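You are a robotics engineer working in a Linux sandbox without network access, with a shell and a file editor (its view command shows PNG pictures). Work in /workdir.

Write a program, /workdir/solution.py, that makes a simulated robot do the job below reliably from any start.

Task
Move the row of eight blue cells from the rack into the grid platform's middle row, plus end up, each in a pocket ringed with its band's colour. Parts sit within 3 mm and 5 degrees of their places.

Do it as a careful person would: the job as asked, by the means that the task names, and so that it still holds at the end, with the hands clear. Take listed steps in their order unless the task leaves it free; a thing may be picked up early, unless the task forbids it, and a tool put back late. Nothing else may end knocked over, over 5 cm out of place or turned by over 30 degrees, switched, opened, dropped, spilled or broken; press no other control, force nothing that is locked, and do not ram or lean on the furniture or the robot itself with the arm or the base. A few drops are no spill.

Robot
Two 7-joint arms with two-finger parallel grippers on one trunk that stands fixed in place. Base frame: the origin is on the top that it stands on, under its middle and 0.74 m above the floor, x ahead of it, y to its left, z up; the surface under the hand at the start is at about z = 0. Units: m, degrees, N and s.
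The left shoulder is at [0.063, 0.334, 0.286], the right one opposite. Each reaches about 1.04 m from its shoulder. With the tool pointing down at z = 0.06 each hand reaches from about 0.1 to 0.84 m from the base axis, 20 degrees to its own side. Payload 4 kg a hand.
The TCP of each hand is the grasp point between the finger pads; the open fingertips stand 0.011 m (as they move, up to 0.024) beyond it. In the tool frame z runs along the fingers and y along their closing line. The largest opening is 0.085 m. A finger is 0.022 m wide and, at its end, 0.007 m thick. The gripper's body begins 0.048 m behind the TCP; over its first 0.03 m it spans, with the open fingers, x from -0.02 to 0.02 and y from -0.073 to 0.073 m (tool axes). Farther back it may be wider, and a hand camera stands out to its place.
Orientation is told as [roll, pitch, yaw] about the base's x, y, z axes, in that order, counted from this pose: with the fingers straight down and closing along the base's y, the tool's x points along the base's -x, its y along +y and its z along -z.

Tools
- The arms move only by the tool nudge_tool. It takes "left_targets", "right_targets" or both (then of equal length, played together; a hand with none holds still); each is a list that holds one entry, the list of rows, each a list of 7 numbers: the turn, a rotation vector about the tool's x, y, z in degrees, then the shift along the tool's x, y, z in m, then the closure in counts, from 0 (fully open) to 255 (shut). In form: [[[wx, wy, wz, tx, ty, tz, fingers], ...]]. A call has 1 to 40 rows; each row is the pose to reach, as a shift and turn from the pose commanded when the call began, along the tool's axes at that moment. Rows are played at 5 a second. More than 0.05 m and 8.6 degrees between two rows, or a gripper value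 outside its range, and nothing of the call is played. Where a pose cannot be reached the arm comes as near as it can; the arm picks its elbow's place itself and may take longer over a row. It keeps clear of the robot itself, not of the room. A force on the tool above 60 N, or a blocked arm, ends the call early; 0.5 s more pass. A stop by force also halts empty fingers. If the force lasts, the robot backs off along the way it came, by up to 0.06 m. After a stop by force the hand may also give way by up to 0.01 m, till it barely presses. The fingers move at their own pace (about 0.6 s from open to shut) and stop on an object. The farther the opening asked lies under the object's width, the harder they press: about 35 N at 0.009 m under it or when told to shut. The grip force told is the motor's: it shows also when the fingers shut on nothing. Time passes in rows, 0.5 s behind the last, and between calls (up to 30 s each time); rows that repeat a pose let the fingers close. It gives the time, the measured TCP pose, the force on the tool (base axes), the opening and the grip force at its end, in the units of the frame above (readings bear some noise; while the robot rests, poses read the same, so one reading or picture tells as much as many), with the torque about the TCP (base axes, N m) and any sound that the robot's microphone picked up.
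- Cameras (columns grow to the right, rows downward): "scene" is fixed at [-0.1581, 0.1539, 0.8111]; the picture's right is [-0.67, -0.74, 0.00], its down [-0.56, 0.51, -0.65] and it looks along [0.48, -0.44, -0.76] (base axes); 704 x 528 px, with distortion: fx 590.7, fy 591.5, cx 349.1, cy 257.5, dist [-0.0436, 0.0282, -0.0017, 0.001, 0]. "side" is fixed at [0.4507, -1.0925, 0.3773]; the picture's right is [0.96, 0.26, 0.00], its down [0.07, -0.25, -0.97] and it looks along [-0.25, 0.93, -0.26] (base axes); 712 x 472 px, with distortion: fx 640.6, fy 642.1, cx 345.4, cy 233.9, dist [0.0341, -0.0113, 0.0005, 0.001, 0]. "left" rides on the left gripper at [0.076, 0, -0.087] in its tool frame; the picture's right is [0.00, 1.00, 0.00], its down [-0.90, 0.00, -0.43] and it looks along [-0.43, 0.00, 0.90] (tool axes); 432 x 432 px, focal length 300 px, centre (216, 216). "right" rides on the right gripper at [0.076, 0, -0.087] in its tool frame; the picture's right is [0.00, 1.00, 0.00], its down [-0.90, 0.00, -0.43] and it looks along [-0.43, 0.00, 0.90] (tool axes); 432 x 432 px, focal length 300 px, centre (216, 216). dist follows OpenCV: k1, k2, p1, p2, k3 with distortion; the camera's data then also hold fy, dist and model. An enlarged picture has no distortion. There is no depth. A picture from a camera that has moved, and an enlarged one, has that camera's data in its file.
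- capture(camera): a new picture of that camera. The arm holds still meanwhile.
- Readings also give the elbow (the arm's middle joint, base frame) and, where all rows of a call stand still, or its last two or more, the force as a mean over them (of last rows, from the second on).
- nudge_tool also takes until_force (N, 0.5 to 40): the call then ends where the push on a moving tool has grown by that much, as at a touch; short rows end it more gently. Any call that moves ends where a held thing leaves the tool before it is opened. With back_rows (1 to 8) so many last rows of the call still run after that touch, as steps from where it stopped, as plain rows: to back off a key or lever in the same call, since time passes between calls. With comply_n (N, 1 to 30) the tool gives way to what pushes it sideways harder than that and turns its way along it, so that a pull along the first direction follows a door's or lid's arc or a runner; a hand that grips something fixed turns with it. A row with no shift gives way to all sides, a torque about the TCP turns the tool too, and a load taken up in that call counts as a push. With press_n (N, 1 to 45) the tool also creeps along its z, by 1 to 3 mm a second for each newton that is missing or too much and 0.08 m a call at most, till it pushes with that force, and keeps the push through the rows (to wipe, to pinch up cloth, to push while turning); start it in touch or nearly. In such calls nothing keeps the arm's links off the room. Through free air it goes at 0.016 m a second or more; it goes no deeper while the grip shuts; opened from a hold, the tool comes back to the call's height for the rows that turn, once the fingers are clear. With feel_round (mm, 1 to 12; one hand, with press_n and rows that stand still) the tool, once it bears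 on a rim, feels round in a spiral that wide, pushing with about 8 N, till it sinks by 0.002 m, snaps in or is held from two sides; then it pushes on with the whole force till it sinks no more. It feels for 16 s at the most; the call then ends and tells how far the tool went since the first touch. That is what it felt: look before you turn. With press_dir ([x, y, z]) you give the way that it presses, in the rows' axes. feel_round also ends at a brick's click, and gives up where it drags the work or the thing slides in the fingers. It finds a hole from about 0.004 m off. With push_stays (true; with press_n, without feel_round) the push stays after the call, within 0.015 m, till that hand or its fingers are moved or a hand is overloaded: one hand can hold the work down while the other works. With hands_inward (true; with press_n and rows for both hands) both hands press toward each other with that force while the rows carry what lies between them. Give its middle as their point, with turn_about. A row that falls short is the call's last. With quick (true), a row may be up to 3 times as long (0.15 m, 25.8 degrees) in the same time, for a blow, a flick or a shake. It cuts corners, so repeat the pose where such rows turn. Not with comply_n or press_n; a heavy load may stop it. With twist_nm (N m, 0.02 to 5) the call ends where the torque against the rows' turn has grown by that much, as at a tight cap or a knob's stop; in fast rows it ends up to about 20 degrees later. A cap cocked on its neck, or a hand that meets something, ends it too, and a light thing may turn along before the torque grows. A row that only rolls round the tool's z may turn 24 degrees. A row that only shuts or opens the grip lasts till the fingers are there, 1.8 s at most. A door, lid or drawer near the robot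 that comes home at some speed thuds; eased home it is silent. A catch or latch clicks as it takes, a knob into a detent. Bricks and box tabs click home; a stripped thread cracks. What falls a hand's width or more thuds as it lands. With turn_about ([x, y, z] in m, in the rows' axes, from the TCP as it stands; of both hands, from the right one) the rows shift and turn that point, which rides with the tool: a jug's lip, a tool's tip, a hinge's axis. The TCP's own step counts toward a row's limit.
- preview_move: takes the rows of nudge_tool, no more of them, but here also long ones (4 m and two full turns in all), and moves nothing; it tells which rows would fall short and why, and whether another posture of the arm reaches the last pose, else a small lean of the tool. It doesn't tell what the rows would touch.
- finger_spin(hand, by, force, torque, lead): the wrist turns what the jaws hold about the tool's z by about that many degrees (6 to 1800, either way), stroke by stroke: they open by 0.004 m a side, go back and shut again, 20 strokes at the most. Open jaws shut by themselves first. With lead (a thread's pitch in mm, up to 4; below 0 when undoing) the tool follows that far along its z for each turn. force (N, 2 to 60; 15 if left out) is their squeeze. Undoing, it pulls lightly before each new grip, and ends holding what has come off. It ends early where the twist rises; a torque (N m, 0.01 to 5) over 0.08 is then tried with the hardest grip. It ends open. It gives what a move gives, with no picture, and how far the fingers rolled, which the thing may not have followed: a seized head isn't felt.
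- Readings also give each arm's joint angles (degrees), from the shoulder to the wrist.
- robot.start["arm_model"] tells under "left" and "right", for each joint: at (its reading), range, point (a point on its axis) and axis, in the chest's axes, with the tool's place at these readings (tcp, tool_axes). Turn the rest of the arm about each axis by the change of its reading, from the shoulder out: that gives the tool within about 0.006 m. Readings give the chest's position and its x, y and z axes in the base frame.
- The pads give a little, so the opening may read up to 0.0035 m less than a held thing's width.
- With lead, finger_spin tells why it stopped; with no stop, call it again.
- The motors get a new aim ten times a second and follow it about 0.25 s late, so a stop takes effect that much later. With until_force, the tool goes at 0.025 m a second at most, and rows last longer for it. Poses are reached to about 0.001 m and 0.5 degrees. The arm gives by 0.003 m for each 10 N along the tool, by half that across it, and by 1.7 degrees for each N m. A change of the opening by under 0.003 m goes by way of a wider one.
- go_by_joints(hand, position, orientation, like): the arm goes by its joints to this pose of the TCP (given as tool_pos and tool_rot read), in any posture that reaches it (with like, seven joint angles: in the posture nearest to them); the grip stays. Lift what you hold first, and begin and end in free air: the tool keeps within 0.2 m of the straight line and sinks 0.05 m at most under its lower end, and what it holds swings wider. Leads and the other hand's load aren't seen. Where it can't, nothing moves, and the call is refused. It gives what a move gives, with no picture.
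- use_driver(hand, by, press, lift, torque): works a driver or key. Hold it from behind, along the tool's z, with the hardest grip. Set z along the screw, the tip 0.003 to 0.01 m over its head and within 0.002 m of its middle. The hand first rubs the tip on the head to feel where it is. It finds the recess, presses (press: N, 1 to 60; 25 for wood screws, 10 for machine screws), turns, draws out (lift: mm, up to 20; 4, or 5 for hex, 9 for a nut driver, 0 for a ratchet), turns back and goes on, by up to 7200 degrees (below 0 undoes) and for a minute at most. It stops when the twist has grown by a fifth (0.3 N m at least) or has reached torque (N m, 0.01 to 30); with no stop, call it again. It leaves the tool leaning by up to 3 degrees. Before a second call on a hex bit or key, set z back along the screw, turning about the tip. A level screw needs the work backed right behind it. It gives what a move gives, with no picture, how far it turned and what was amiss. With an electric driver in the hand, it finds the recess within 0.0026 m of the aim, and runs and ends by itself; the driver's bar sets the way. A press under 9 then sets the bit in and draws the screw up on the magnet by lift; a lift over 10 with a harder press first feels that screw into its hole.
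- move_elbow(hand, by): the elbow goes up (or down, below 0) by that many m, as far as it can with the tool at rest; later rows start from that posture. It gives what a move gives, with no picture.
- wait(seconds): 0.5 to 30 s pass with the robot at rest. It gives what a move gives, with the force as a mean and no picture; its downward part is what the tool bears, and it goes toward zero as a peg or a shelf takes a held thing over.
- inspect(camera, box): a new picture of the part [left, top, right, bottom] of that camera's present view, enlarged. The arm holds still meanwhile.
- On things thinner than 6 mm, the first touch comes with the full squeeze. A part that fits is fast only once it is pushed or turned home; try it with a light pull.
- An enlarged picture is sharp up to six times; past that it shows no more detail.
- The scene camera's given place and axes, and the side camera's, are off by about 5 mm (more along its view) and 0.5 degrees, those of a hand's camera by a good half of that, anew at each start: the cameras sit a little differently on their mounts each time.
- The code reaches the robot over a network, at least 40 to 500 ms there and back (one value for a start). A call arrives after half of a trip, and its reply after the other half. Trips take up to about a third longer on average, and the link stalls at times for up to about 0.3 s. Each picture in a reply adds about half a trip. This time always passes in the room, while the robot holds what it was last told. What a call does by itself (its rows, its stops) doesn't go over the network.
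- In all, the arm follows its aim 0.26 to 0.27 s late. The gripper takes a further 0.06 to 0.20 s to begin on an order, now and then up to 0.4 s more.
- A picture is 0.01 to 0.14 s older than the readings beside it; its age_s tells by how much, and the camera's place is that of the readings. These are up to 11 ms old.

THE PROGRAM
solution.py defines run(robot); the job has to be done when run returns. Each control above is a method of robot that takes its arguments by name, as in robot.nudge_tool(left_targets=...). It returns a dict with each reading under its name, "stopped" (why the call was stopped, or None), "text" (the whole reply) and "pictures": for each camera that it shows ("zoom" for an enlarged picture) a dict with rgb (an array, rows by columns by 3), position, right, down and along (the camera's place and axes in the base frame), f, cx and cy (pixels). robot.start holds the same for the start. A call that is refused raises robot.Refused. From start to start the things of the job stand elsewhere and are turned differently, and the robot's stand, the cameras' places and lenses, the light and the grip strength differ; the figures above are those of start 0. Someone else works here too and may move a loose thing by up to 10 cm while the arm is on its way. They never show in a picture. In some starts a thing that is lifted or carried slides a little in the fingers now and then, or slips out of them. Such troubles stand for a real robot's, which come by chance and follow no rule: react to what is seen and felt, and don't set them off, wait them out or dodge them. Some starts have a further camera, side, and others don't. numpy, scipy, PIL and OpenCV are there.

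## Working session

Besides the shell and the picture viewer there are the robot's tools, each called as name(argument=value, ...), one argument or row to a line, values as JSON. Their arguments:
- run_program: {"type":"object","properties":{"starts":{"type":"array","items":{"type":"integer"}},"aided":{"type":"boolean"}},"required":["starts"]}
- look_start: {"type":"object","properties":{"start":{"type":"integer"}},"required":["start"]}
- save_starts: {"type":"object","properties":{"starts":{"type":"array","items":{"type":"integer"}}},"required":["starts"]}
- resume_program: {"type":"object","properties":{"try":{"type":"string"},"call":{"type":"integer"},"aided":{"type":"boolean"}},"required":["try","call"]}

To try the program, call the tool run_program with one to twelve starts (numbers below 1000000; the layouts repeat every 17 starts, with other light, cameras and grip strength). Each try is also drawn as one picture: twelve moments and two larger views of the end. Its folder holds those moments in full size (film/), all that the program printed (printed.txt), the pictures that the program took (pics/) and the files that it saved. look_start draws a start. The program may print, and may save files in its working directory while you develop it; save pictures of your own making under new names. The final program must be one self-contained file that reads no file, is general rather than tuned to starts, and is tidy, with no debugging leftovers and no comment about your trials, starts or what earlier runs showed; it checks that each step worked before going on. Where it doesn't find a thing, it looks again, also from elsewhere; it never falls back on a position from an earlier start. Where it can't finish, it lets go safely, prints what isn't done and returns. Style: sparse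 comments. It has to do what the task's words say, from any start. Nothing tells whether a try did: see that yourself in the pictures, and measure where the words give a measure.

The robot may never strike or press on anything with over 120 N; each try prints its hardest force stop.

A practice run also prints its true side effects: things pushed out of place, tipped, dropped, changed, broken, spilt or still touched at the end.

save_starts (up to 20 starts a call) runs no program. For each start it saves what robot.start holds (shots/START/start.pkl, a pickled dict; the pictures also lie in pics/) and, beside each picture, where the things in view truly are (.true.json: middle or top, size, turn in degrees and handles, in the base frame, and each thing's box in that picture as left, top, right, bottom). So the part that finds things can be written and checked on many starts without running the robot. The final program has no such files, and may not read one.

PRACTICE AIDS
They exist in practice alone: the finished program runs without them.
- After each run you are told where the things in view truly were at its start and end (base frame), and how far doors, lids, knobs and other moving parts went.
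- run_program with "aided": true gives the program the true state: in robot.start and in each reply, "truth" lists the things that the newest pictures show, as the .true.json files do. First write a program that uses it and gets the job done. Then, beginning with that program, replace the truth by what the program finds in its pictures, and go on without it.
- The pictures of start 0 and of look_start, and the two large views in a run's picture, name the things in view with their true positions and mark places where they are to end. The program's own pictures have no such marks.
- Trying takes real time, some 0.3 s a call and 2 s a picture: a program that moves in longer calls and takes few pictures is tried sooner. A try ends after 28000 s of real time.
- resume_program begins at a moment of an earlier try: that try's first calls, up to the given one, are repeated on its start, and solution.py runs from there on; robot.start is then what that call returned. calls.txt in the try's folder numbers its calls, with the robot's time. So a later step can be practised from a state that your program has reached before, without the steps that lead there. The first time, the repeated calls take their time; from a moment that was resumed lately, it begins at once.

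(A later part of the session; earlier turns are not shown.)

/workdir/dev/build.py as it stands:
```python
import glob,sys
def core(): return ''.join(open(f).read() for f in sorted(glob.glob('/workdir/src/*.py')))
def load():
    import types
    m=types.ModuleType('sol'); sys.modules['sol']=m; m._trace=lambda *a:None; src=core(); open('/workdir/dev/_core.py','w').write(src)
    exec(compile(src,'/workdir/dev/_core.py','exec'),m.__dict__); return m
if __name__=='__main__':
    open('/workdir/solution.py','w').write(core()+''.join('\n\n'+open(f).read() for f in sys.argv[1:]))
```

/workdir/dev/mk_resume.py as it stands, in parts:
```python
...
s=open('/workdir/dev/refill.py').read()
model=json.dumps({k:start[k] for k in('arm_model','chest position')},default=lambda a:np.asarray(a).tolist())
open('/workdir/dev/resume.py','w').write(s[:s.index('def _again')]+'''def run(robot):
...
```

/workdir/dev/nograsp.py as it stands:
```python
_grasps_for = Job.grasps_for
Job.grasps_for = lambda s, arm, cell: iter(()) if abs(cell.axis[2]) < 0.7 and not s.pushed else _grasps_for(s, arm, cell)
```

```bash
cd /workdir; cat src/e_plan.py
```

```text
# ---------------------------------------------------------------- planning

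SAFE_Z = 0.102  # over any standing cell
RELEASE, PUSH = 0.044, 0.08


def outside(gaps):
    return np.linalg.norm(np.maximum(gaps, 0), axis=-1) + np.minimum(gaps.max(-1), 0)


def box_distance(points, low, high):
    return outside(np.maximum(low - points, points - high))


def rod_distance(points, start, axis, length, radius):
    offset = points - start
    along = offset @ axis
    across = np.sqrt(np.maximum(np.einsum("...i,...i", offset, offset) - along ** 2, 0)) - radius
    along = np.abs(along - length / 2) - length / 2
    return np.hypot(np.maximum(across, 0), np.maximum(along, 0)) + np.minimum(np.maximum(across, along), 0)


def shell(box, step):
    lines = [np.linspace(lo, hi, int(np.ceil((hi - lo) / step)) + 1) for lo, hi in zip(*box)]
    points = np.stack(np.meshgrid(*lines), -1).reshape(-1, 3)
    return points[(np.isclose(points, box[0]) | np.isclose(points, box[1])).any(1)]


@lru_cache(None)
def hand_points(opening, coarse=1):
    """Points on the hand and wrist, in the tool frame."""
    wrist = on_cylinder(np.arange(-WRIST - 0.05, -0.14, 0.03), 0.048, range(0, 360, 30))[:, ::-1]
    return np.vstack([*(shell(box, 0.0075 * coarse) for box in finger_boxes(opening)), shell(PALM, 0.013 * coarse),
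                      *(shell(box, 0.02 * coarse) for box in HAND_BOXES), wrist])


def tightness(clearance):
    return np.where(clearance < 0.0025, np.inf, 3 * ramp(-clearance, -0.012, 0) ** 2)


def strain(slack):
    return np.where(slack < 4, np.inf, 2 * ramp(-slack, -22, 0) ** 2)


class Room:
    """What stands on the table. The platform's y axis points away from the rack, towards the leaflet."""

    def __init__(self, grid, rack, arms):
        self.grid, self.rack, self.cells, self.rings = grid, rack, [], []
        self.near_arm, self.far_arm = sorted(arms, key=lambda arm: grid.to_local(arm.shoulder)[1])

    @property
    def slabs(self):
        return slab_top(self.grid, BLOCK_HALF, GRID_Z), slab_top(self.rack, RACK_HALF, RACK_Z)

    def places(self, xs, ys, step):
        x, y = np.meshgrid(np.arange(*xs, step), np.arange(*ys, step))
        return self.grid.to_base(np.stack([x.ravel(), y.ravel(), np.zeros(x.size)], -1))

    def seat(self, pocket, grid=None):
        return Cell((grid or self.grid).to_base(row_places(FLOOR_Z + CELL_L / 2)[pocket]), UP, self.rings[pocket])

    def pocket_of(self, cell):
        """The pocket in which the cell rightly stands, or None."""
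        for pocket, colour in enumerate(self.rings):
            if (colour == cell.colour and np.linalg.norm(self.seat(pocket).centre - cell.centre) < 0.006
                    and angle(cell.axis, UP) < 9):
                return pocket
        return None

    def others(self, cell):
        return [other for other in self.cells if other is not cell]

    def blocked(self, pocket, cells):
        return self.cell_distance(cell_points(self.seat(pocket)) + 0.01 * UP, cells).min() < 0.003

    def free_pockets(self, cell):
        return [pocket for pocket, colour in enumerate(self.rings)
                if colour == cell.colour and not self.blocked(pocket, self.others(cell))]

    @staticmethod
    def cell_distance(points, cells):
        nearest, flat = np.ones(points.shape[:-1]), points.reshape(-1, 3)
        low, high = flat.min(0, initial=9), flat.max(0, initial=-9)
        for cell in cells:
            if box_distance(cell.centre, low, high) < 0.07:
                nearest = np.minimum(nearest, rod_distance(points, cell.foot, cell.axis, CELL_L, CELL_R))
        return nearest

    def robot_distance(self, points):
        """From the post in the middle of the robot, its leaning pole, and the arms' columns."""
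        post = [rod_distance(points, np.zeros(3), UP, 0.04, 0.05), rod_distance(points, np.zeros(3), UP, 0.083, 0.046),
                box_distance(points, (-0.095, -0.028, 0.083), (0.07, 0.028, 0.103)),
                rod_distance(points, 0.1 * UP, unit(np.array([-0.28, 0, 0.96])), 0.8, 0.018)]
        return np.min(post + [rod_distance(points, arm.shoulder * [1, 1, 0], UP, 0.33, 0.047)
                              for arm in (self.near_arm, self.far_arm)], axis=0)

    def clearance(self, points, cells):
        """Each point's distance from everything, up to 0.03. Heights are well known, so the table's counts double."""
        local = self.grid.to_local(points)
        x, y, z = np.moveaxis(local, -1, 0)
        leaflet = np.max([0.82 * (0.08 + 0.7 * z - y), z - 0.27, np.minimum(np.abs(x) - 0.37, 0.18 - y)], axis=0)
        nearest = np.min([leaflet, 2 * z, np.full_like(z, 0.03)], axis=0)
        inner, low = points[..., 0] < 0.15, z < SAFE_Z + 0.02
        nearest[inner] = np.minimum(nearest[inner], self.robot_distance(points[inner]) - 0.003)
        nearest[low] = np.minimum(nearest[low], self.cell_distance(points[low], cells))
        low = z < RACK_Z + 0.03
        nearest[low] = np.min([nearest[low], box_distance(local[low], (*-PLATE_HALF, -1), (*PLATE_HALF, FLOOR_Z)),
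                               box_distance(local[low], (*-BLOCK_HALF, -1), (*BLOCK_HALF, GRID_Z)),
                               box_distance(self.rack.to_local(points[low]), (*-RACK_HALF, -1), (*RACK_HALF, RACK_Z))],
                              axis=0)
        return nearest

    def swept(self, points, start, goal, cells):
        """The least clearance of the tool's points on a straight way without turning."""
        way = np.linspace(0, 1, int(np.linalg.norm(goal.p - start.p) / 0.012) + 2)[:, None, None] ** 1.5
        return self.clearance(start.to_base(points) + way * (goal.p - start.p), cells).min()


def above(pose, points, way=UP, height=SAFE_Z):
    """The pose moved along the way until all the tool's points are over the standing cells."""
    return pose.shifted(way * max(height - pose.to_base(points)[:, 2].min(), 0) / way[2])


def hold_of(tip, depth, crossing, colour):
    """A cell in the tool frame, tipped about the closing line; its axis crosses the tool's at that depth."""
    axis = -np.array([np.sin(np.radians(tip)), 0, np.cos(np.radians(tip))])
    return Cell(crossing * UP - axis * (DISC - depth), axis, colour)


def endwise(held):
    return abs(held.axis[1]) > 0.9


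def grip_width(held):
    return CELL_L if endwise(held) else 2 * CELL_R


def release_width(held):
    return FULL_OPEN if endwise(held) else RELEASE


def insertable(held):
    """Whether the hand's camera can measure a cell so held against a ring."""
    return not endwise(held) and -20 < np.degrees(np.arctan2(-held.axis[0], -held.axis[2])) < 43


def holds(cell):
    """Ways to have the cell in the fingers, each with its cost."""
    for tip in (0, 10, 20, 30, 37, 45, 52, 60, 70, 80, 90, 120, 135, -12, -30, -45, -60, -75, -90, -120, -135):
        for depth, crossing in ((0.017, 0.005), (0.010, 0.009), (0.018, 0.013), (0.018, 0.0175), (0.034, 0.016),
                                (0.052, 0.016)):
            held = hold_of(tip, depth, crossing, cell.colour)
            if contact_length(held) > 0.017:
                yield held, abs(tip) / 70 + 0.6 * (tip > 30) + 60 * max(0.036 - contact_length(held), 0)
    if abs(cell.axis[2]) < 0.7:
        for x, z in ((0, 0.008), (-0.003, 0.008), (0.003, 0.008), (0, 0.014)):
            yield Cell(np.array([x, 0, z]), np.array([0.0, 1, 0]), cell.colour), 1.7 + 100 * (z + abs(x))


def poses_round(held, cell, step):
    """The tool's poses, turned in steps about the cell's axis, that give this hold on it."""
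    across = unit(np.cross(held.axis, np.cross((1, 0, 0) if endwise(held) else (0, 1, 0), held.axis)))
    inner = np.array([held.axis, across, np.cross(held.axis, across)])
    outer = np.array([cell.axis, *square_to(cell.axis)]).T
    R = turn(cell.axis * np.radians(np.arange(0, 360, step))[:, None]) @ outer @ inner
    return cell.centre - R @ held.centre, R


def set_downs(room, arm, held, goal, cells, step=10):
    """The poses in which the held cell can be let go at the goal, with their costs, the best first."""
    p, R = poses_round(held, goal, step)
    cost = strain(np.minimum(arm.slack(p, R), arm.slack(p + 0.09 * UP, R))) + np.where(R[:, 2, 2] > -0.4, np.inf, 0)
    for coarse, lifts in ((2, [0]), (1, [0, 0.03])):
        usable = np.flatnonzero(np.isfinite(cost))
        if len(usable):
            points = p[usable, None] + hand_points(release_width(held), coarse) @ R[usable].transpose(0, 2, 1)
            cost[usable] += tightness(np.min([room.clearance(points + z * UP, cells).min(1) for z in lifts], axis=0)) / 2
    return [(cost[k], Pose(p[k], R[k])) for k in np.argsort(cost) if np.isfinite(cost[k])]


def has_room(room, arm, pose):
    """Whether the arm can take this pose and let go of a cell there."""
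    return arm.slack(pose.p, pose.R) > 0 and room.clearance(pose.to_base(hand_points(RELEASE)), room.cells).min() > 0.003


def spare_spots(room, arm, cells):
    """Free places on the table that this arm and the near one both reach, the handiest first."""
    spots = room.places((-0.4, 0.41), (-0.36, 0.0), 0.02)
    low = spots + 0.02 * UP
    free = np.min([*(np.linalg.norm(low - cell.centre, axis=1) - 0.035 for cell in cells), room.robot_distance(low) - 0.06,
                   box_distance(room.grid.to_local(low), (-0.2, -0.1, -1), (0.2, 0.1, 1)),
                   box_distance(room.rack.to_local(low), (*-RACK_HALF, -1), (*RACK_HALF, 1))], axis=0)
    radius, own = (np.linalg.norm((spots - one.shoulder)[:, :2], axis=1) for one in (room.near_arm, arm))
    cost = (20 * np.maximum(0.07 - free, 0) + 5 * np.maximum(np.abs(radius - 0.43) - 0.06, 0)
            + 5 * np.maximum(own - 0.7, 0) + np.linalg.norm(spots - room.grid.p, axis=1))
    chosen = []
    for k in np.argsort(cost):
        if free[k] > 0.04 and len(chosen) < 6 and all(np.linalg.norm(spots[k] - spot) > 0.08 for spot in chosen):
            chosen.append(spots[k])
    return chosen


def staging(room, arm, cells):
    """Ways for a cell to stand or lie on the table from which the near arm takes it well, each with its cost."""
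    ways = [(0, UP, 0, 45)] + [(extra, axis, tip, 180) for extra, tip in ((1, 45), (3, 80))
                               for axis in heading(np.radians(np.arange(0, 360, 15)))]
    options = []
    for spot in spare_spots(room, arm, cells):
        for extra, axis, tip, step in ways:
            cell = Cell(spot + (CELL_R if tip else CELL_L / 2) * UP, axis, "")
            held = hold_of(tip, 0.018, 0.0175 if tip else 0.005, "")
            options += [(extra + cost, cell) for cost, _ in set_downs(room, room.near_arm, held, cell, cells, step)[:1]]
    return sorted(options, key=lambda option: option[0])


def set_asides(room, arm, held, options, cells):
    """The poses that put the held cell down in one of these ways, with their costs, the best first."""
    ways = []
    for extra, goal in options:
        if ways and extra > min(way[0] for way in ways) - 0.3:
            break
        ways += [(extra + cost, pose) for cost, pose in set_downs(room, arm, held, goal, cells, 15)]
    return sorted(ways, key=lambda way: way[0])


@dataclass(eq=False)
class Grasp:
    held: Cell
    pose: Pose
    cost: float
    direct: bool  # else the cell has to be set aside and taken anew
    hover: Pose = None
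    opening: float = 0


def grasps(room, arm, cell, pockets):
    """Yields the grasps for the cell, the good ones first; each is examined in stages, as far as it stays ahead."""
    others, queue = room.others(cell), []
    for held, cost in holds(cell):
        p, R = poses_round(held, cell, 7.5)
        lean, direct = angle(R[..., 2], -UP), bool(pockets) and insertable(held)
        costs = cost + lean / 150 + 4 * (not direct) + strain(np.minimum(arm.slack(p, R), arm.slack(p + 0.07 * UP, R)))
        for k in np.flatnonzero(np.isfinite(costs) & (lean < 66)):
            queue.append((costs[k], len(queue), 0, Grasp(held, Pose(p[k], R[k]), costs[k], direct)))

    @lru_cache(None)
    def placings(held):
        return [(price + pocket / 4 - pockets[0] / 4, arm.polar(pose)[5])
                for pocket in pockets for price, pose in set_downs(room, arm, held, room.seat(pocket), others)]

    options = lru_cache(None)(lambda: staging(room, arm, others))

    @lru_cache(None)
    def aside_cost(held):
        return min([cost for cost, _ in set_asides(room, arm, held, options(), others)] + [np.inf])

    def fit(grasp):
        return 0.3 * tightness(room.clearance(grasp.pose.to_base(hand_points(grip_width(grasp.held), 2)), others).min())

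    def approach(grasp):
        pose, trials = grasp.pose, []
        for opening in (FULL_OPEN,) if endwise(grasp.held) else (0.056, 0.047, 0.041):
            points = hand_points(opening)
            if room.clearance(pose.to_base(points), room.cells).min() < 0.0025:
                continue
            for extra, way in ((0, UP), (0.1, -pose.R[:, 2])):
                hover = above(pose, points, way)
                price = tightness(room.swept(points, pose, hover, room.cells)) + strain(arm.slack(hover.p, hover.R)) / 2
                trials.append((price + extra, opening, hover))
            if min(trial[0] for trial in trials) < 0.3:
                break
        price, grasp.opening, grasp.hover = min(trials + [(np.inf, 0, None)], key=lambda trial: trial[0])
        lifted = above(pose, cell_points(grasp.held))
        return price + tightness(room.swept(hand_points(grip_width(grasp.held), 2), pose, lifted, others)) / 2

    def insertion(grasp):
        if not grasp.direct:
            return 0
        spin = arm.polar(grasp.pose)[5]
        prices = [price + abs(there - spin) / 6 for price, there in placings(grasp.held)]
        grasp.direct = bool(prices)
        return min(prices + [4])

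    def detour(grasp):
        return 0 if grasp.direct else aside_cost(grasp.held)

    stages = fit, insertion, approach, detour
    heapq.heapify(queue)
    while queue:
        _, order, stage, grasp = heapq.heappop(queue)
        if stage == len(stages):
            yield grasp
            continue
        grasp.cost = grasp.cost + stages[stage](grasp)
        if np.isfinite(grasp.cost):
            heapq.heappush(queue, (grasp.cost * (1 - 0.02 * 2 ** stage) - 0.05 * (stage + 1), order, stage + 1, grasp))


def pushes(room, arm, cell):
    """Yields the poses by which the shut fingers come down, push a lying cell out into the open, and leave."""
    others, points, along = room.others(cell), hand_points(0.0, 2), unit(cell.axis * [1, 1, 0])
    leans = heading(np.radians(np.arange(0, 360, 15))) * np.radians([15, 30, 45, 55])[:, None, None]
    R = (turn(leans.reshape(-1, 3))[:, None] @ [downward(spin) for spin in np.arange(8) * np.pi / 4]).reshape(-1, 3, 3)
    handy = np.mean([room.rack.p, *spare_spots(room, room.near_arm, others)], axis=0) - cell.centre
    for slant, end in product((0, 0.4, -0.4), sorted((along, -along), key=lambda end: end @ handy)):
        way = -turn(UP * slant) @ end
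        if room.clearance(np.linspace(cell.centre, cell.centre + (PUSH + CELL_L / 2) * way), others).min() < 0.008:
            continue
        first = cell.centre + end * CELL_L / 2 - 0.022 * way - R[..., 2] * fingertip(0)
        slack = np.minimum(arm.slack(first, R), arm.slack(first + PUSH * way, R))
        for k in np.argsort(-slack)[:(slack > 4).sum()]:
            start, stop = Pose(first[k], R[k]), Pose(first[k] + PUSH * way, R[k])
            hover, away = (above(pose, points, -R[k, :, 2]) for pose in (start, stop))
            legs = (start, start, room.cells), (start, hover, room.cells), (start, stop, others), (stop, away, others)
            if all(room.swept(points, *leg) > 0.003 for leg in legs) and arm.slack(hover.p, hover.R) > 4:
                yield hover, start, stop, away


def routes(room, arm, goal, points):
    """Yields ways for the tool to the goal that keep its points over what is low and clear of what is tall."""
    start, middle = above(arm.pose, points), room.grid.to_base(np.array([0, -0.08, 0]))

    def eased(pose):
        return pose.shifted(0.09 * unit((middle - pose.p) * [1, 1, 0]) + 0.02 * UP)

    reach, spin = middle - arm.shoulder, (arm.polar(start)[5] + arm.polar(goal)[5]) / 2
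    low, high = (arm.from_polar([np.arctan2(reach[1], reach[0]), 0.42, z, 0, 0, spin]) for z in (0.24, 0.4))
    least = min(0.011, *(room.clearance(pose.to_base(points), room.cells).min() for pose in (start, goal))) - 0.001
    for stops in ([], [eased(goal)], [eased(start)], [eased(start), eased(goal)], [low], [high],
                  [eased(start), low, eased(goal)], [eased(start), high, eased(goal)]):
        poses, last_joint = [start], arm.joints[6]
        for stop in stops + [goal]:
            poses += [above(pose, points) for pose in arm.swing(poses[-1], stop, last_joint)]
            last_joint = np.degrees(arm.polar(stop)[5]) * arm.spin_sign
        p, R = np.array([pose.p for pose in poses]), np.array([pose.R for pose in poses])
        if (room.clearance(p[:, None] + points @ R.transpose(0, 2, 1), room.cells).min() > least
                and arm.slack(p, R).min() > min(2, arm.slack(start.p, start.R) - 2)):
            yield poses
```

```bash
cd /workdir; cat dev/mk_resume.py; sed -i 's/json.dumps(/repr(/' dev/mk_resume.py; python3 dev/mk_resume.py 015_start14; grep -c false dev/resume.py; python3 dev/build.py dev/nograsp.py dev/resume.py dev/hook.py; wc -l solution.py
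```

```text
import pickle,sys,json,numpy as np
start,log=pickle.load(open('/workdir/runs/%s/log.pkl'%sys.argv[1],'rb'))
s=open('/workdir/dev/refill.py').read()
model=json.dumps({k:start[k] for k in('arm_model','chest position')},default=lambda a:np.asarray(a).tolist())
open('/workdir/dev/resume.py','w').write(s[:s.index('def _again')]+'''def run(robot):
    start = %s
    start.update(robot.wait(seconds=1))
    start['pictures'] = {c: robot.capture(camera=c)['pictures'][c] for c in %r}
    _job_run(_Restart(robot, start))
'''%(model,list(start['pictures'])))
1
1696 solution.pyTraceback (most recent call last):
  File "/workdir/dev/mk_resume.py", line 4, in <module>
    model=repr({k:start[k] for k in('arm_model','chest position')},default=lambda a:np.asarray(a).tolist())
TypeError: repr() takes no keyword arguments
```

```bash
cd /workdir; sed -i 's/^model=repr(\(.*\))$/model=repr(json.loads(json.dumps(\1)))/' dev/mk_resume.py; python3 dev/mk_resume.py 015_start14; grep -c false dev/resume.py; python3 dev/build.py dev/nograsp.py dev/resume.py dev/hook.py; python3 -c "import ast;ast.parse(open('solution.py').read())"
```

```text
0
```

resume_program(
  try="015_start14",
  call=271,
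  aided=true,
)

```text
start 14: the program ran to its end; ended at 1046 s after 336 calls; force stops 0; side effects: none; picture: runs/017_start14/film.png
truly, at the start (base frame, m): green-banded cell middle [0.523, 0.46, 0.035], turned -75.0 degrees; red-banded cell middle [0.328, 0.393, 0.035], turned 111.0 degrees; white-banded cell middle [0.275, 0.327, 0.035], turned -64.0 degrees; yellow-banded cell middle [0.459, 0.36, 0.044], turned 82.0 degrees; white-banded cell middle [0.207, 0.308, 0.035], turned 58.0 degrees; red-banded cell middle [0.395, 0.21, 0.047], turned -175.0 degrees; green-banded cell middle [0.156, 0.262, 0.035], turned 51.0 degrees; yellow-banded cell middle [0.143, 0.195, 0.035], turned -55.0 degrees; leaflet middle [0.621, 0.01, 0.133], turned -127.0 degrees; cell rack middle [0.332, 0.304, 0.02], turned -135.0 degrees
truly, at the end (base frame, m): green-banded cell middle [0.395, 0.148, 0.047], turned -70.0 degrees; red-banded cell middle [0.52, 0.273, 0.047], turned -179.0 degrees; white-banded cell middle [0.365, 0.117, 0.047], turned -140.0 degrees; yellow-banded cell middle [0.457, 0.21, 0.047], turned -137.0 degrees; white-banded cell middle [0.333, 0.086, 0.047], turned -46.0 degrees; red-banded cell middle [0.551, 0.303, 0.047], turned 79.0 degrees; green-banded cell middle [0.426, 0.179, 0.047], turned -116.0 degrees; yellow-banded cell middle [0.488, 0.242, 0.047], turned -130.0 degrees; cell rack middle [0.332, 0.305, 0.02], turned -135.0 degrees; leaflet middle [0.621, 0.01, 0.133], turned -127.0 degrees; red tape roll middle [0.339, -0.269, 0.007], turned -135.0 degrees; green tape roll middle [0.371, -0.357, 0.007], turned -135.0 degrees
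Done: all eight cells are in place.
real 675 cpu 125
```

```bash
cd /workdir; grep -v '^   #' runs/017_start14/trace.txt | grep -v '^      ' | cut -c1-220 | head -70
```

```text
rings left 4 458 [441.5 194.4   0. ] [-1.3 -2.   1.1  2.6 -1.6 -0.9]
rings left 6 694 [441.4 194.4   0. ] [-0.9 -2.4  0.9  1.2 -2.5 -1.1]
rack [  -0. -156.    0.] r1 y2 r[310 212  16  90] y[456 178  48  90] g[528 450  35   0] g[348 112  49  90] w[207 307  35   0] w[275 327  35   0]
take left green [528. 450.  35.] cost 0.1 True [-0. -0. -1.] 0.056
   aim 5 [  -5.71    1.55 -103.61] 0.54
   aim 5 [-1.000e-02 -4.000e-02 -2.612e+01] 0.11
   in [0.  0.2 0.5] [2.8, -0.4, 0.2]
rings left 4 315 [441.5 194.4   0. ] [-0.9 -2.4  0.9  1.2 -2.5 -1.1]
rack [  -0. -156.    0.] r1 y2 g5 r[310 213  16  90] y[456 178  48  90] g[347 112  48  90] w[207 307  35   0] w[275 327  35   0]
push left [269. 160.  37.] [326. 217.  37.]
rings left 4 318 [441.4 194.3  -0. ] [-0.9 -2.4  0.9  1.2 -2.5 -1.1]
rack [   0. -156.    0.] r1 y2 g5 y[456 178  48  90] r[354 256  16  90] g[347 112  48  90] w[207 307  35   0] w[275 327  35   0]
take left red [354. 256.  16.] cost 10.8 False [0. 1. 0.] 0.085
aside [526. 477.  16.] [ 0.5  -0.87  0.  ]
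   down [0.  1.2 0.1]
rings left 4 314 [441.6 194.2  -0. ] [-0.9 -2.4  0.9  1.2 -2.5 -1.1]
rack [   0. -156.    0.] r1 y2 g5 y[456 178  48  90] r[521 472  16  90] g[347 112  48  90] w[207 307  35   0] w[275 327  35   0]
take left red [521. 472.  16.] cost 5.3 True [-0.6 -0.  -0.8] 0.041
   aim 0 [   3.67    0.   -100.24] 3.13
   aim 0 [  0.73  -0.   -27.07] 0.68
   aim 0 [ 1.000e-02 -1.070e+00 -2.466e+01] 0.14
   in [1.1 0.1 2. ] [-3.2, 2.5, 0.5]
take left yellow [456. 178.  48.] cost 8.4 False [ 1. -0. -0.] 0.056
aside [526. 477.  16.] [-0.26  0.97  0.  ]
   down [ 1.1  2.4 -1.7]
rings left 4 350 [441.4 194.3   0. ] [-0.9 -2.4  0.9  1.2 -2.5 -1.1]
rack [  -0. -156.    0.] r0 r1 y2 g5 y[528 478  16  90] g[347 112  48  90] w[207 307  35   0] w[275 327  35   0]
take left yellow [528. 478.  16.] cost 3.5 True [-0.5  -0.   -0.87] 0.056
   aim 3 [   0.68    3.36 -101.62] 0.84
   aim 3 [  0.96  -0.79 -26.49] 0.44
   aim 3 [ -0.15   0.72 -24.65] 0.16
   in [-0.9 -0.5  0.6] [2.4, -1.7, -0.9]
take left green [347. 112.  48.] cost 7.7 False [ 0.87 -0.   -0.5 ] 0.056
aside [526. 477.  35.] [-0. -0.  1.]
   down [-1.4 -2.5  2.5]
rings left 4 385 [441.5 194.3  -0. ] [-0.9 -2.4  0.9  1.2 -2.5 -1.1]
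rack [  -0. -156.    0.] r0 r1 y2 y3 g5 g[525 476  35   0] w[207 307  35   0] w[275 327  35   0]
take left green [525. 476.  35.] cost 0.2 True [-0. -0. -1.] 0.056
   aim 4 [   0.74    3.   -102.13] 0.18
   aim 4 [  2.27  -2.11 -23.04] 0.11
   aim 4 [ -0.78  -0.66 -24.91] 0.13
   in [-0.1  1.   2.1] [2.1, -1.6, -1.7]
take left white [275. 327.  35.] cost 0.7 True [-0.34 -0.   -0.94] 0.056
   aim 6 [   1.89    5.18 -100.97] 0.55
   aim 6 [  0.8   -2.09 -24.42] 0.22
   aim 6 [ -0.22   0.56 -25.87] 0.16
   in [-0.1 -0.6  1.9] [-1.2, -0.3, -0.9]
take left white [207. 307.  35.] cost 1.0 True [-0.5  -0.   -0.87] 0.056
   aim 7 [  -0.25    0.42 -100.65] 0.28
   aim 7 [  0.14   1.42 -25.73] 0.32
   aim 7 [  0.6    0.03 -25.1 ] 0.30
   in [ 0.2 -0.6  2.2] [-0.4, -2.1, -0.7]
rings left 4 245 [441.4 194.4   0. ] [-0.9 -2.4  0.9  1.2 -2.5 -1.1]
rack [  -0. -156.    0.] r0 r1 y2 y3 g4 g5 w6 w7
Done: all eight cells are in place.
real 675 cpu 125
```

View /workdir/runs/017_start14/film.png

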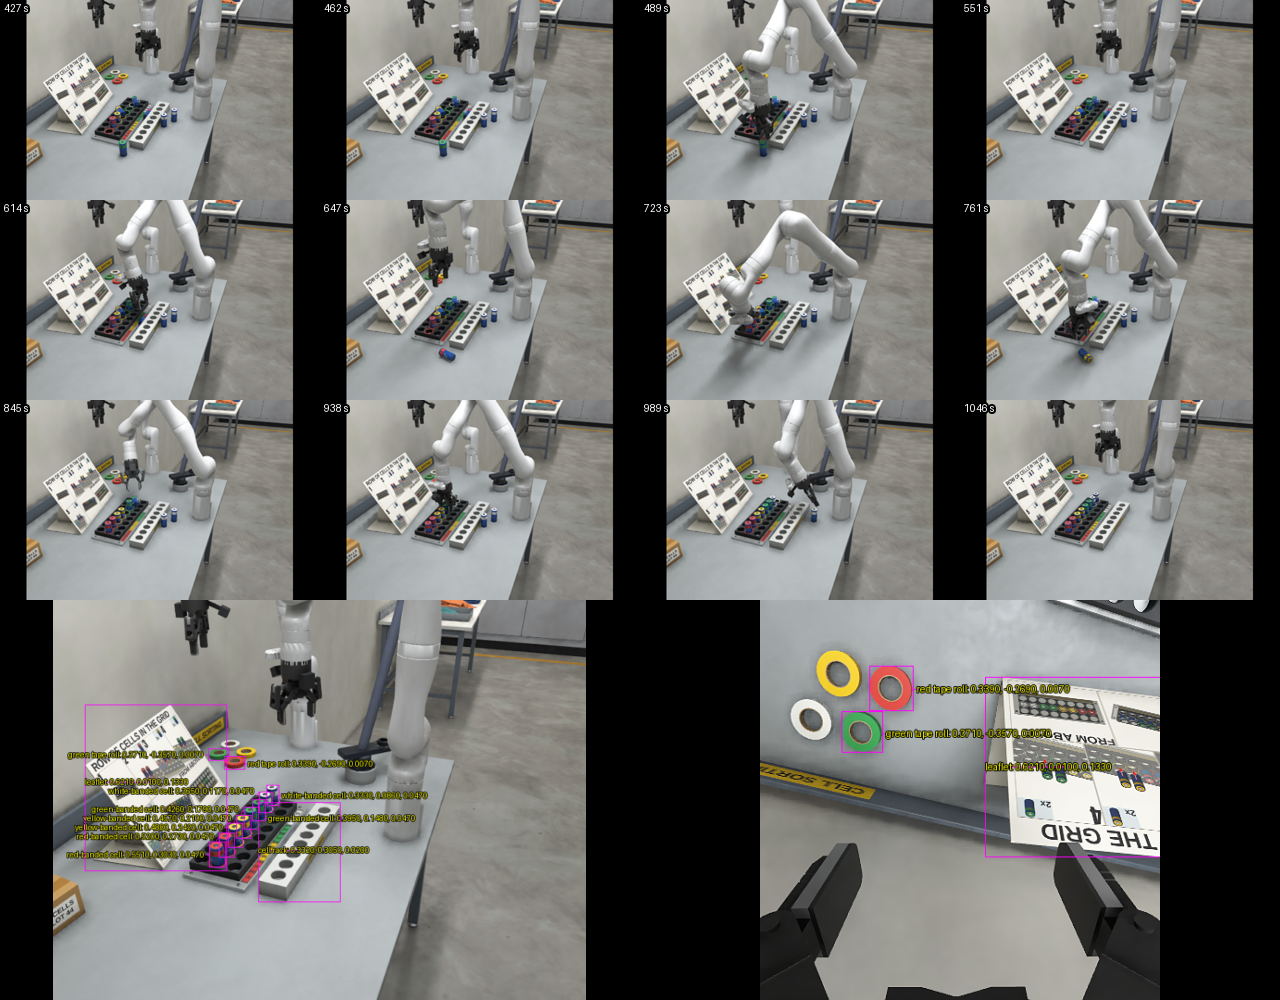

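```bash
cd /workdir; python3 dev/mk_resume.py 015_start2; python3 dev/build.py dev/resume.py dev/hook.py; python3 -c "import ast;ast.parse(open('solution.py').read())"
```

```text
(no output)
```

resume_program(
  try="015_start2",
  call=362,
  aided=true,
)

```text
start 2: the program ran to its end; ended at 1221 s after 270 calls; force stops 0; side effects: none; picture: runs/018_start2/film.png
truly, at the start (base frame, m): green-banded cell middle [0.189, -0.229, 0.035], turned -125.0 degrees; red-banded cell middle [0.328, -0.226, 0.035], turned -14.0 degrees; white-banded cell middle [0.391, -0.081, 0.044], turned 80.0 degrees; yellow-banded cell middle [0.308, -0.08, 0.044], turned -95.0 degrees; white-banded cell middle [0.218, -0.06, 0.047], turned 73.0 degrees; red-banded cell middle [0.39, -0.194, 0.035], turned 104.0 degrees; green-banded cell middle [0.259, -0.229, 0.035], turned 123.0 degrees; yellow-banded cell middle [0.503, -0.191, 0.035], turned 13.0 degrees; leaflet middle [0.426, 0.23, 0.133], turned -2.0 degrees; cell rack middle [0.3, -0.131, 0.02], turned 0.0 degrees
truly, at the end (base frame, m): green-banded cell middle [0.366, 0.025, 0.047], turned -138.0 degrees; red-banded cell middle [0.19, 0.025, 0.047], turned -11.0 degrees; white-banded cell middle [0.41, 0.025, 0.047], turned 12.0 degrees; yellow-banded cell middle [0.278, 0.024, 0.047], turned 23.0 degrees; white-banded cell middle [0.454, 0.025, 0.047], turned -119.0 degrees; red-banded cell middle [0.146, 0.025, 0.047], turned 82.0 degrees; green-banded cell middle [0.322, 0.026, 0.047], turned 123.0 degrees; yellow-banded cell middle [0.234, 0.024, 0.047], turned -49.0 degrees; cell rack middle [0.3, -0.131, 0.02], turned 0.0 degrees; leaflet middle [0.426, 0.23, 0.133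], turned -2.0 degrees
Done: all eight cells are in place.
real 566 cpu 127
```

```bash
cd /workdir; cat src/a_base.py src/b_arm.py
```

```text
"""Puts the eight banded cells, plus end up, into the pockets of the grid platform ringed with their colours.

The platform, rack and cells are found by fitting their shapes to the pictures. Each grasp is planned against
that model and checked from close by, and each cell is measured in the fingers against its ring before it goes in.
"""
import heapq
from collections import defaultdict
from contextlib import suppress
from copy import copy
from dataclasses import dataclass
from functools import cached_property, lru_cache
from itertools import groupby, islice, product

import cv2
import numpy as np
from scipy.ndimage import gaussian_filter1d
from scipy.spatial.transform import Rotation

COLOURS = ("red", "yellow", "green", "white")  # in the order of the leaflet's steps
WHITE, BLUE, BRIGHT = 3, 4, 5  # layers of View.tints
CELL_R, CELL_L = 0.016, 0.070
DISC_R, DISC, BAND = 0.0141, 0.032, (0.0104, 0.0248)  # the coloured plus face and band, from the cell's middle
PITCH, RING_R = 0.044, 0.0214
FLOOR_Z, GRID_Z, RACK_Z = 0.012, 0.0322, 0.040
PLATE_HALF, BLOCK_HALF, RACK_HALF = np.array([[0.197, 0.089], [0.178, 0.067], [0.188, 0.034]])
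WRIST, UPPER_ARM, FOREARM = 0.3095, 0.4208, 0.3143
FULL_OPEN = 0.085
UP = np.array([0.0, 0.0, 1.0])


def unit(v):
    return v / np.maximum(np.linalg.norm(v, axis=-1, keepdims=True), 1e-9)


def turn(vector):
    return Rotation.from_rotvec(vector).as_matrix()


def turn_of(matrix):
    return Rotation.from_matrix(matrix).as_rotvec()


def turn_between(a, b):
    """The shortest rotation vector that takes direction a to direction b."""
    axis = np.cross(a, b)
    size = np.linalg.norm(axis)
    return (axis / size if size > 1e-9 else square_to(a)[0]) * np.arctan2(size, a @ b)


def angle(a, b):
    return np.degrees(np.arccos(np.clip((a * b).sum(-1), -1, 1)))


def heading(yaw):
    return np.stack([np.cos(yaw), np.sin(yaw), np.zeros_like(yaw)], -1)


def square_to(axis):
    """Two directions square to the axis; the first is level."""
    first = unit(np.cross(UP + [1e-4, 0, 0], axis))
    return first, np.cross(axis, first)


def downward(yaw):
    """The tool pointing straight down, with its camera towards yaw."""
    return turn(UP * yaw) @ np.diag([1.0, -1.0, -1.0])


@dataclass(eq=False)
class Pose:
    p: np.ndarray
    R: np.ndarray

    def to_base(self, points):
        return points @ self.R.T + self.p

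    def to_local(self, points):
        return (points - self.p) @ self.R

    def shifted(self, by):
        return Pose(self.p + by, self.R)

    def carried(self, cell, goal):
        """This pose, moved along with a cell that goes to the goal by the least turn."""
        R = turn(turn_between(cell.axis, goal.axis))
        return Pose(goal.centre + R @ (self.p - cell.centre), R @ self.R)


@dataclass(eq=False)
class Cell:
    centre: np.ndarray
    axis: np.ndarray  # towards the plus end
    colour: str

    @property
    def foot(self):
        return self.centre - self.axis * CELL_L / 2

    @property
    def half_height(self):
        return CELL_L / 2 * abs(self.axis[2]) + CELL_R * np.hypot(*self.axis[:2])

    def to_base(self, pose):
        return Cell(pose.to_base(self.centre), pose.R @ self.axis, self.colour)

    def to_local(self, pose):
        return Cell(pose.to_local(self.centre), self.axis @ pose.R, self.colour)


def turned_by(a, b):
    return np.degrees(np.linalg.norm(turn_of(a.R @ b.R.T)))


def near(a, b, metres, degrees):
    return np.linalg.norm(a.p - b.p) < metres and turned_by(a, b) < degrees


def on_cylinder(stations, radius, angles):
    return np.array([[s, radius * np.cos(a), radius * np.sin(a)] for s in stations for a in np.radians(angles)])


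def cell_points(cell, margin=0.0):
    rims = on_cylinder(np.linspace(-CELL_L / 2 - margin, CELL_L / 2, 5), CELL_R + margin, range(0, 360, 30))
    return cell.centre + rims @ np.array([cell.axis, *square_to(cell.axis)])


def level_pose(x, y, yaw):
    return Pose(np.array([x, y, 0.0]), turn(UP * yaw))


def row_places(z):
    """The middles of a row of eight holes, in the frame of the platform or the rack."""
    return np.array([[(i - 3.5) * PITCH, 0.0, z] for i in range(8)])


def fingertip(opening):
    """How far the fingertips stand beyond the TCP; they swing on a link."""
    return np.sqrt(0.0575 ** 2 - (opening / 2 - 0.0057) ** 2) - 0.033


def finger_boxes(opening):
    """Boxes round both fingers, as (low, high) corners in the tool frame."""
    tip, pad = fingertip(opening), opening / 2
    one = [((-0.011, pad, tip - 0.012), (0.011, pad + 0.008, tip)),
           ((-0.011, pad, tip - 0.038), (0.011, pad + 0.014, tip - 0.012)),
           ((-0.014, pad, tip - 0.060), (0.014, pad + 0.033, tip - 0.038)),
           ((-0.020, pad + 0.004, -0.048), (0.020, min(pad + 0.042, 0.073), tip - 0.048))]
    return one + [((lo[0], -hi[1], lo[2]), (hi[0], -lo[1], hi[2])) for lo, hi in one]


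def contact_length(held):
    """How much of a cell's length, given in the tool frame, lies between the pads."""
    line = held.centre + np.arange(-CELL_L / 2, DISC, 0.001)[:, None] * held.axis
    return 0.001 * ((np.abs(line[:, 0]) < 0.011) & (np.abs(line[:, 2] - 0.005) < 0.0186)).sum()


PALM = ((-0.020, -0.073, -0.090), (0.020, 0.073, -0.048))
HAND_BOXES = (((-0.038, -0.040, -0.142), (0.038, 0.040, -0.080)),
              ((0.040, -0.014, -0.125), (0.100, 0.014, -0.081)),
              ((0.030, -0.047, -0.165), (0.078, 0.047, -0.142)),
              ((-0.060, -0.020, -0.125), (-0.038, 0.020, -0.083)))


def corners(box):
    lo, hi = box
    return np.array([[x, y, z] for x in (lo[0], hi[0]) for y in (lo[1], hi[1]) for z in (lo[2], hi[2])])


def slab_top(pose, half, z):
    return pose.to_base(np.array([[i * half[0], j * half[1], z] for i in (-1, 1) for j in (-1, 1)]))


# ---------------------------------------------------------------- the arms

def straight(start, goal, step=0.045):
    """Poses along a line, without the first."""
    spin = turn_of(goal.R @ start.R.T)
    count = int(np.ceil(max(np.linalg.norm(goal.p - start.p) / step, turned_by(start, goal) / 8.2, 1e-6)))
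    return [Pose(start.p + (goal.p - start.p) * t, turn(spin * t) @ start.R) for t in np.arange(1, count + 1) / count]


class Arm:
    def __init__(self, robot, side):
        self.robot, self.side = robot, side
        model, chest = robot.start["arm_model"][side], np.array(robot.start["chest position"])
        self.zero = np.radians(model["at"])
        self.points, self.axes = np.array(model["point"]) + chest, unit(np.array(model["axis"]))
        self.home = Pose(np.array(model["tcp"]) + chest, np.array(model["tool_axes"]).T)
        self.shoulder = np.array([*self.points[0, :2], self.points[1, 2]])
        self.spin_sign = -np.sign(self.axes[6] @ self.home.R[:, 2])
        self.reading = robot.start
        self.opening = FULL_OPEN

    @property
    def pose(self):
        rpy = Rotation.from_euler("xyz", self.reading[self.side + "_tool_rot"], degrees=True)
        return Pose(np.array(self.reading[self.side + "_tool_pos"]), rpy.as_matrix() @ np.diag([-1.0, 1.0, -1.0]))

    @property
    def joints(self):
        return np.array(self.reading[self.side + "_joint angles"])

    @property
    def width(self):
        return self.reading[self.side + "_gripper_width"]

    def forward(self, joints):
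        """The tool's pose and each joint's point and axis."""
        pose, points, axes = Pose(np.zeros(3), np.eye(3)), [], []
        steps = turn(self.axes * (np.radians(joints) - self.zero)[:, None])
        for point, axis, step in zip(self.points, self.axes, steps):
            points.append(pose.to_base(point))
            axes.append(pose.R @ axis)
            pose = Pose(pose.to_base(point - step @ point), pose.R @ step)
        return Pose(pose.to_base(self.home.p), pose.R @ self.home.R), np.array(points), np.array(axes)

    def slack(self, p, R):
        """Degrees to spare before a limit or a straight wrist, with the elbow up. Takes stacks of poses."""
        along = R[..., 2]
        reach = p - WRIST * along - self.shoulder
        length, out = np.linalg.norm(reach, axis=-1, keepdims=True), unit(reach)
        cosine = (length[..., 0] ** 2 - UPPER_ARM ** 2 - FOREARM ** 2) / (2 * UPPER_ARM * FOREARM)
        bend = np.degrees(np.arccos(np.clip(cosine, -1, 1)))
        ahead = (length ** 2 + UPPER_ARM ** 2 - FOREARM ** 2) / (2 * length)
        rise = np.sqrt(np.maximum(UPPER_ARM ** 2 - ahead ** 2, 0))
        forearm = unit(reach - ahead * out - rise * unit(UP - out * out[..., 2:]))
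        wrist = angle(forearm, along)
        outer = unit(forearm - along * (forearm * along).sum(-1, keepdims=True))
        twist = angle(np.cross(outer, along), unit(np.cross(out, -UP)))
        return np.min([2 * (142 - bend), bend - 35, wrist - 12, 112 - wrist, 100 - twist,
                       (160 - angle(outer, R[..., 0])) / 2], axis=0)

    def polar(self, pose):
        """The wrist's bearing and distance from the shoulder, the TCP's height, and the tool's lean and spin."""
        reach = pose.p - WRIST * pose.R[:, 2] - self.shoulder
        bearing = np.arctan2(reach[1], reach[0])
        local = turn(-UP * bearing) @ pose.R
        lean = turn_between(-UP, local[:, 2])
        flat = turn(-lean) @ local
        return np.array([bearing, np.hypot(*reach[:2]), pose.p[2], *lean[:2], np.arctan2(flat[1, 0], flat[0, 0])])

    def from_polar(self, values):
        bearing, radius, z, lean_x, lean_y, spin = values
        R = turn(UP * bearing) @ turn([lean_x, lean_y, 0]) @ downward(spin)
        p = self.shoulder + radius * heading(bearing) + WRIST * R[:, 2]
        return Pose(np.array([p[0], p[1], z]), R)

    def swing(self, start, goal, last_joint):
        """Poses on an arc round the shoulder, spinning the way that keeps the last joint off its stop."""
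        a, b = self.polar(start), self.polar(goal)
        a[5] += 2 * np.pi * np.round((self.spin_sign * np.radians(last_joint) - a[5]) / (2 * np.pi))
        fine = [self.from_polar(a + (b - a) * t) for t in np.linspace(0, 1, 9)]
        count = int(8 * max(max(np.linalg.norm(u.p - v.p) / 0.04, turned_by(u, v) / 8) for u, v in zip(fine, fine[1:]))) + 1
        return [self.from_polar(a + (b - a) * t) for t in np.arange(1, count + 1) / count]

    def rows(self, poses):
        here, closure = self.pose, round(255 * (1 - self.opening / FULL_OPEN))
        rows, last = [], np.zeros(3)
        for pose in poses:
            short = turn_of(here.R.T @ pose.R)
            last = min(short, short - 2 * np.pi * unit(short), key=lambda spin: np.linalg.norm(spin - last))
            rows.append([*np.degrees(last).tolist(), *here.to_local(pose.p).tolist(), closure])
        return {self.side + "_targets": [rows]}

    def can_pass(self, poses):
        rows = self.rows(poses[::-int(np.ceil(len(poses) / 40))][::-1])
        try:
            return self.side + " hand would fall short" not in self.robot.preview_move(**rows)
        except self.robot.Refused:
            return False

    def play(self, poses, **options):
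        """Moves through the poses. False if the move was stopped or fell short."""
        while poses:
            way = [self.pose]
            while poses and len(way) < 30 and turned_by(way[0], poses[0]) < 170:
                way, poses = way + straight(way[-1], poses[0]), poses[1:]
            self.reading = self.robot.nudge_tool(**self.rows(way[1:]), **options)
            if self.reading["stopped"] or not near(self.pose, way[-1], 0.008, 5):
                return False
        return True

    def grip(self, opening):
        self.opening = opening
        self.play([self.pose])

    def rest(self, seconds):
        self.reading = self.robot.wait(seconds=seconds)

    def elbow_swivel(self):
        """Degrees by which the elbow has swung out of the upright plane through shoulder and wrist."""
        points = self.forward(self.joints)[1]
        out, elbow = unit(points[5] - self.shoulder), points[3] - self.shoulder
        return angle(unit(elbow - out * (elbow @ out)), unit(UP - out * out[2]))

    def go_elbow_up(self, goal):
        bearing, *_, spin = self.polar(goal)
        like = [np.degrees(bearing) * self.axes[0, 2], 20, 0, 90, 0, 70, np.degrees(spin) * self.spin_sign]
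        rpy = Rotation.from_matrix(goal.R @ np.diag([-1.0, 1.0, -1.0])).as_euler("xyz", degrees=True)
        try:
            self.reading = self.robot.go_by_joints(hand=self.side, position=goal.p.tolist(),
                                                   orientation=rpy.tolist(), like=[float(v) for v in like])
        except self.robot.Refused:
            return False
        return not self.reading["stopped"]
```

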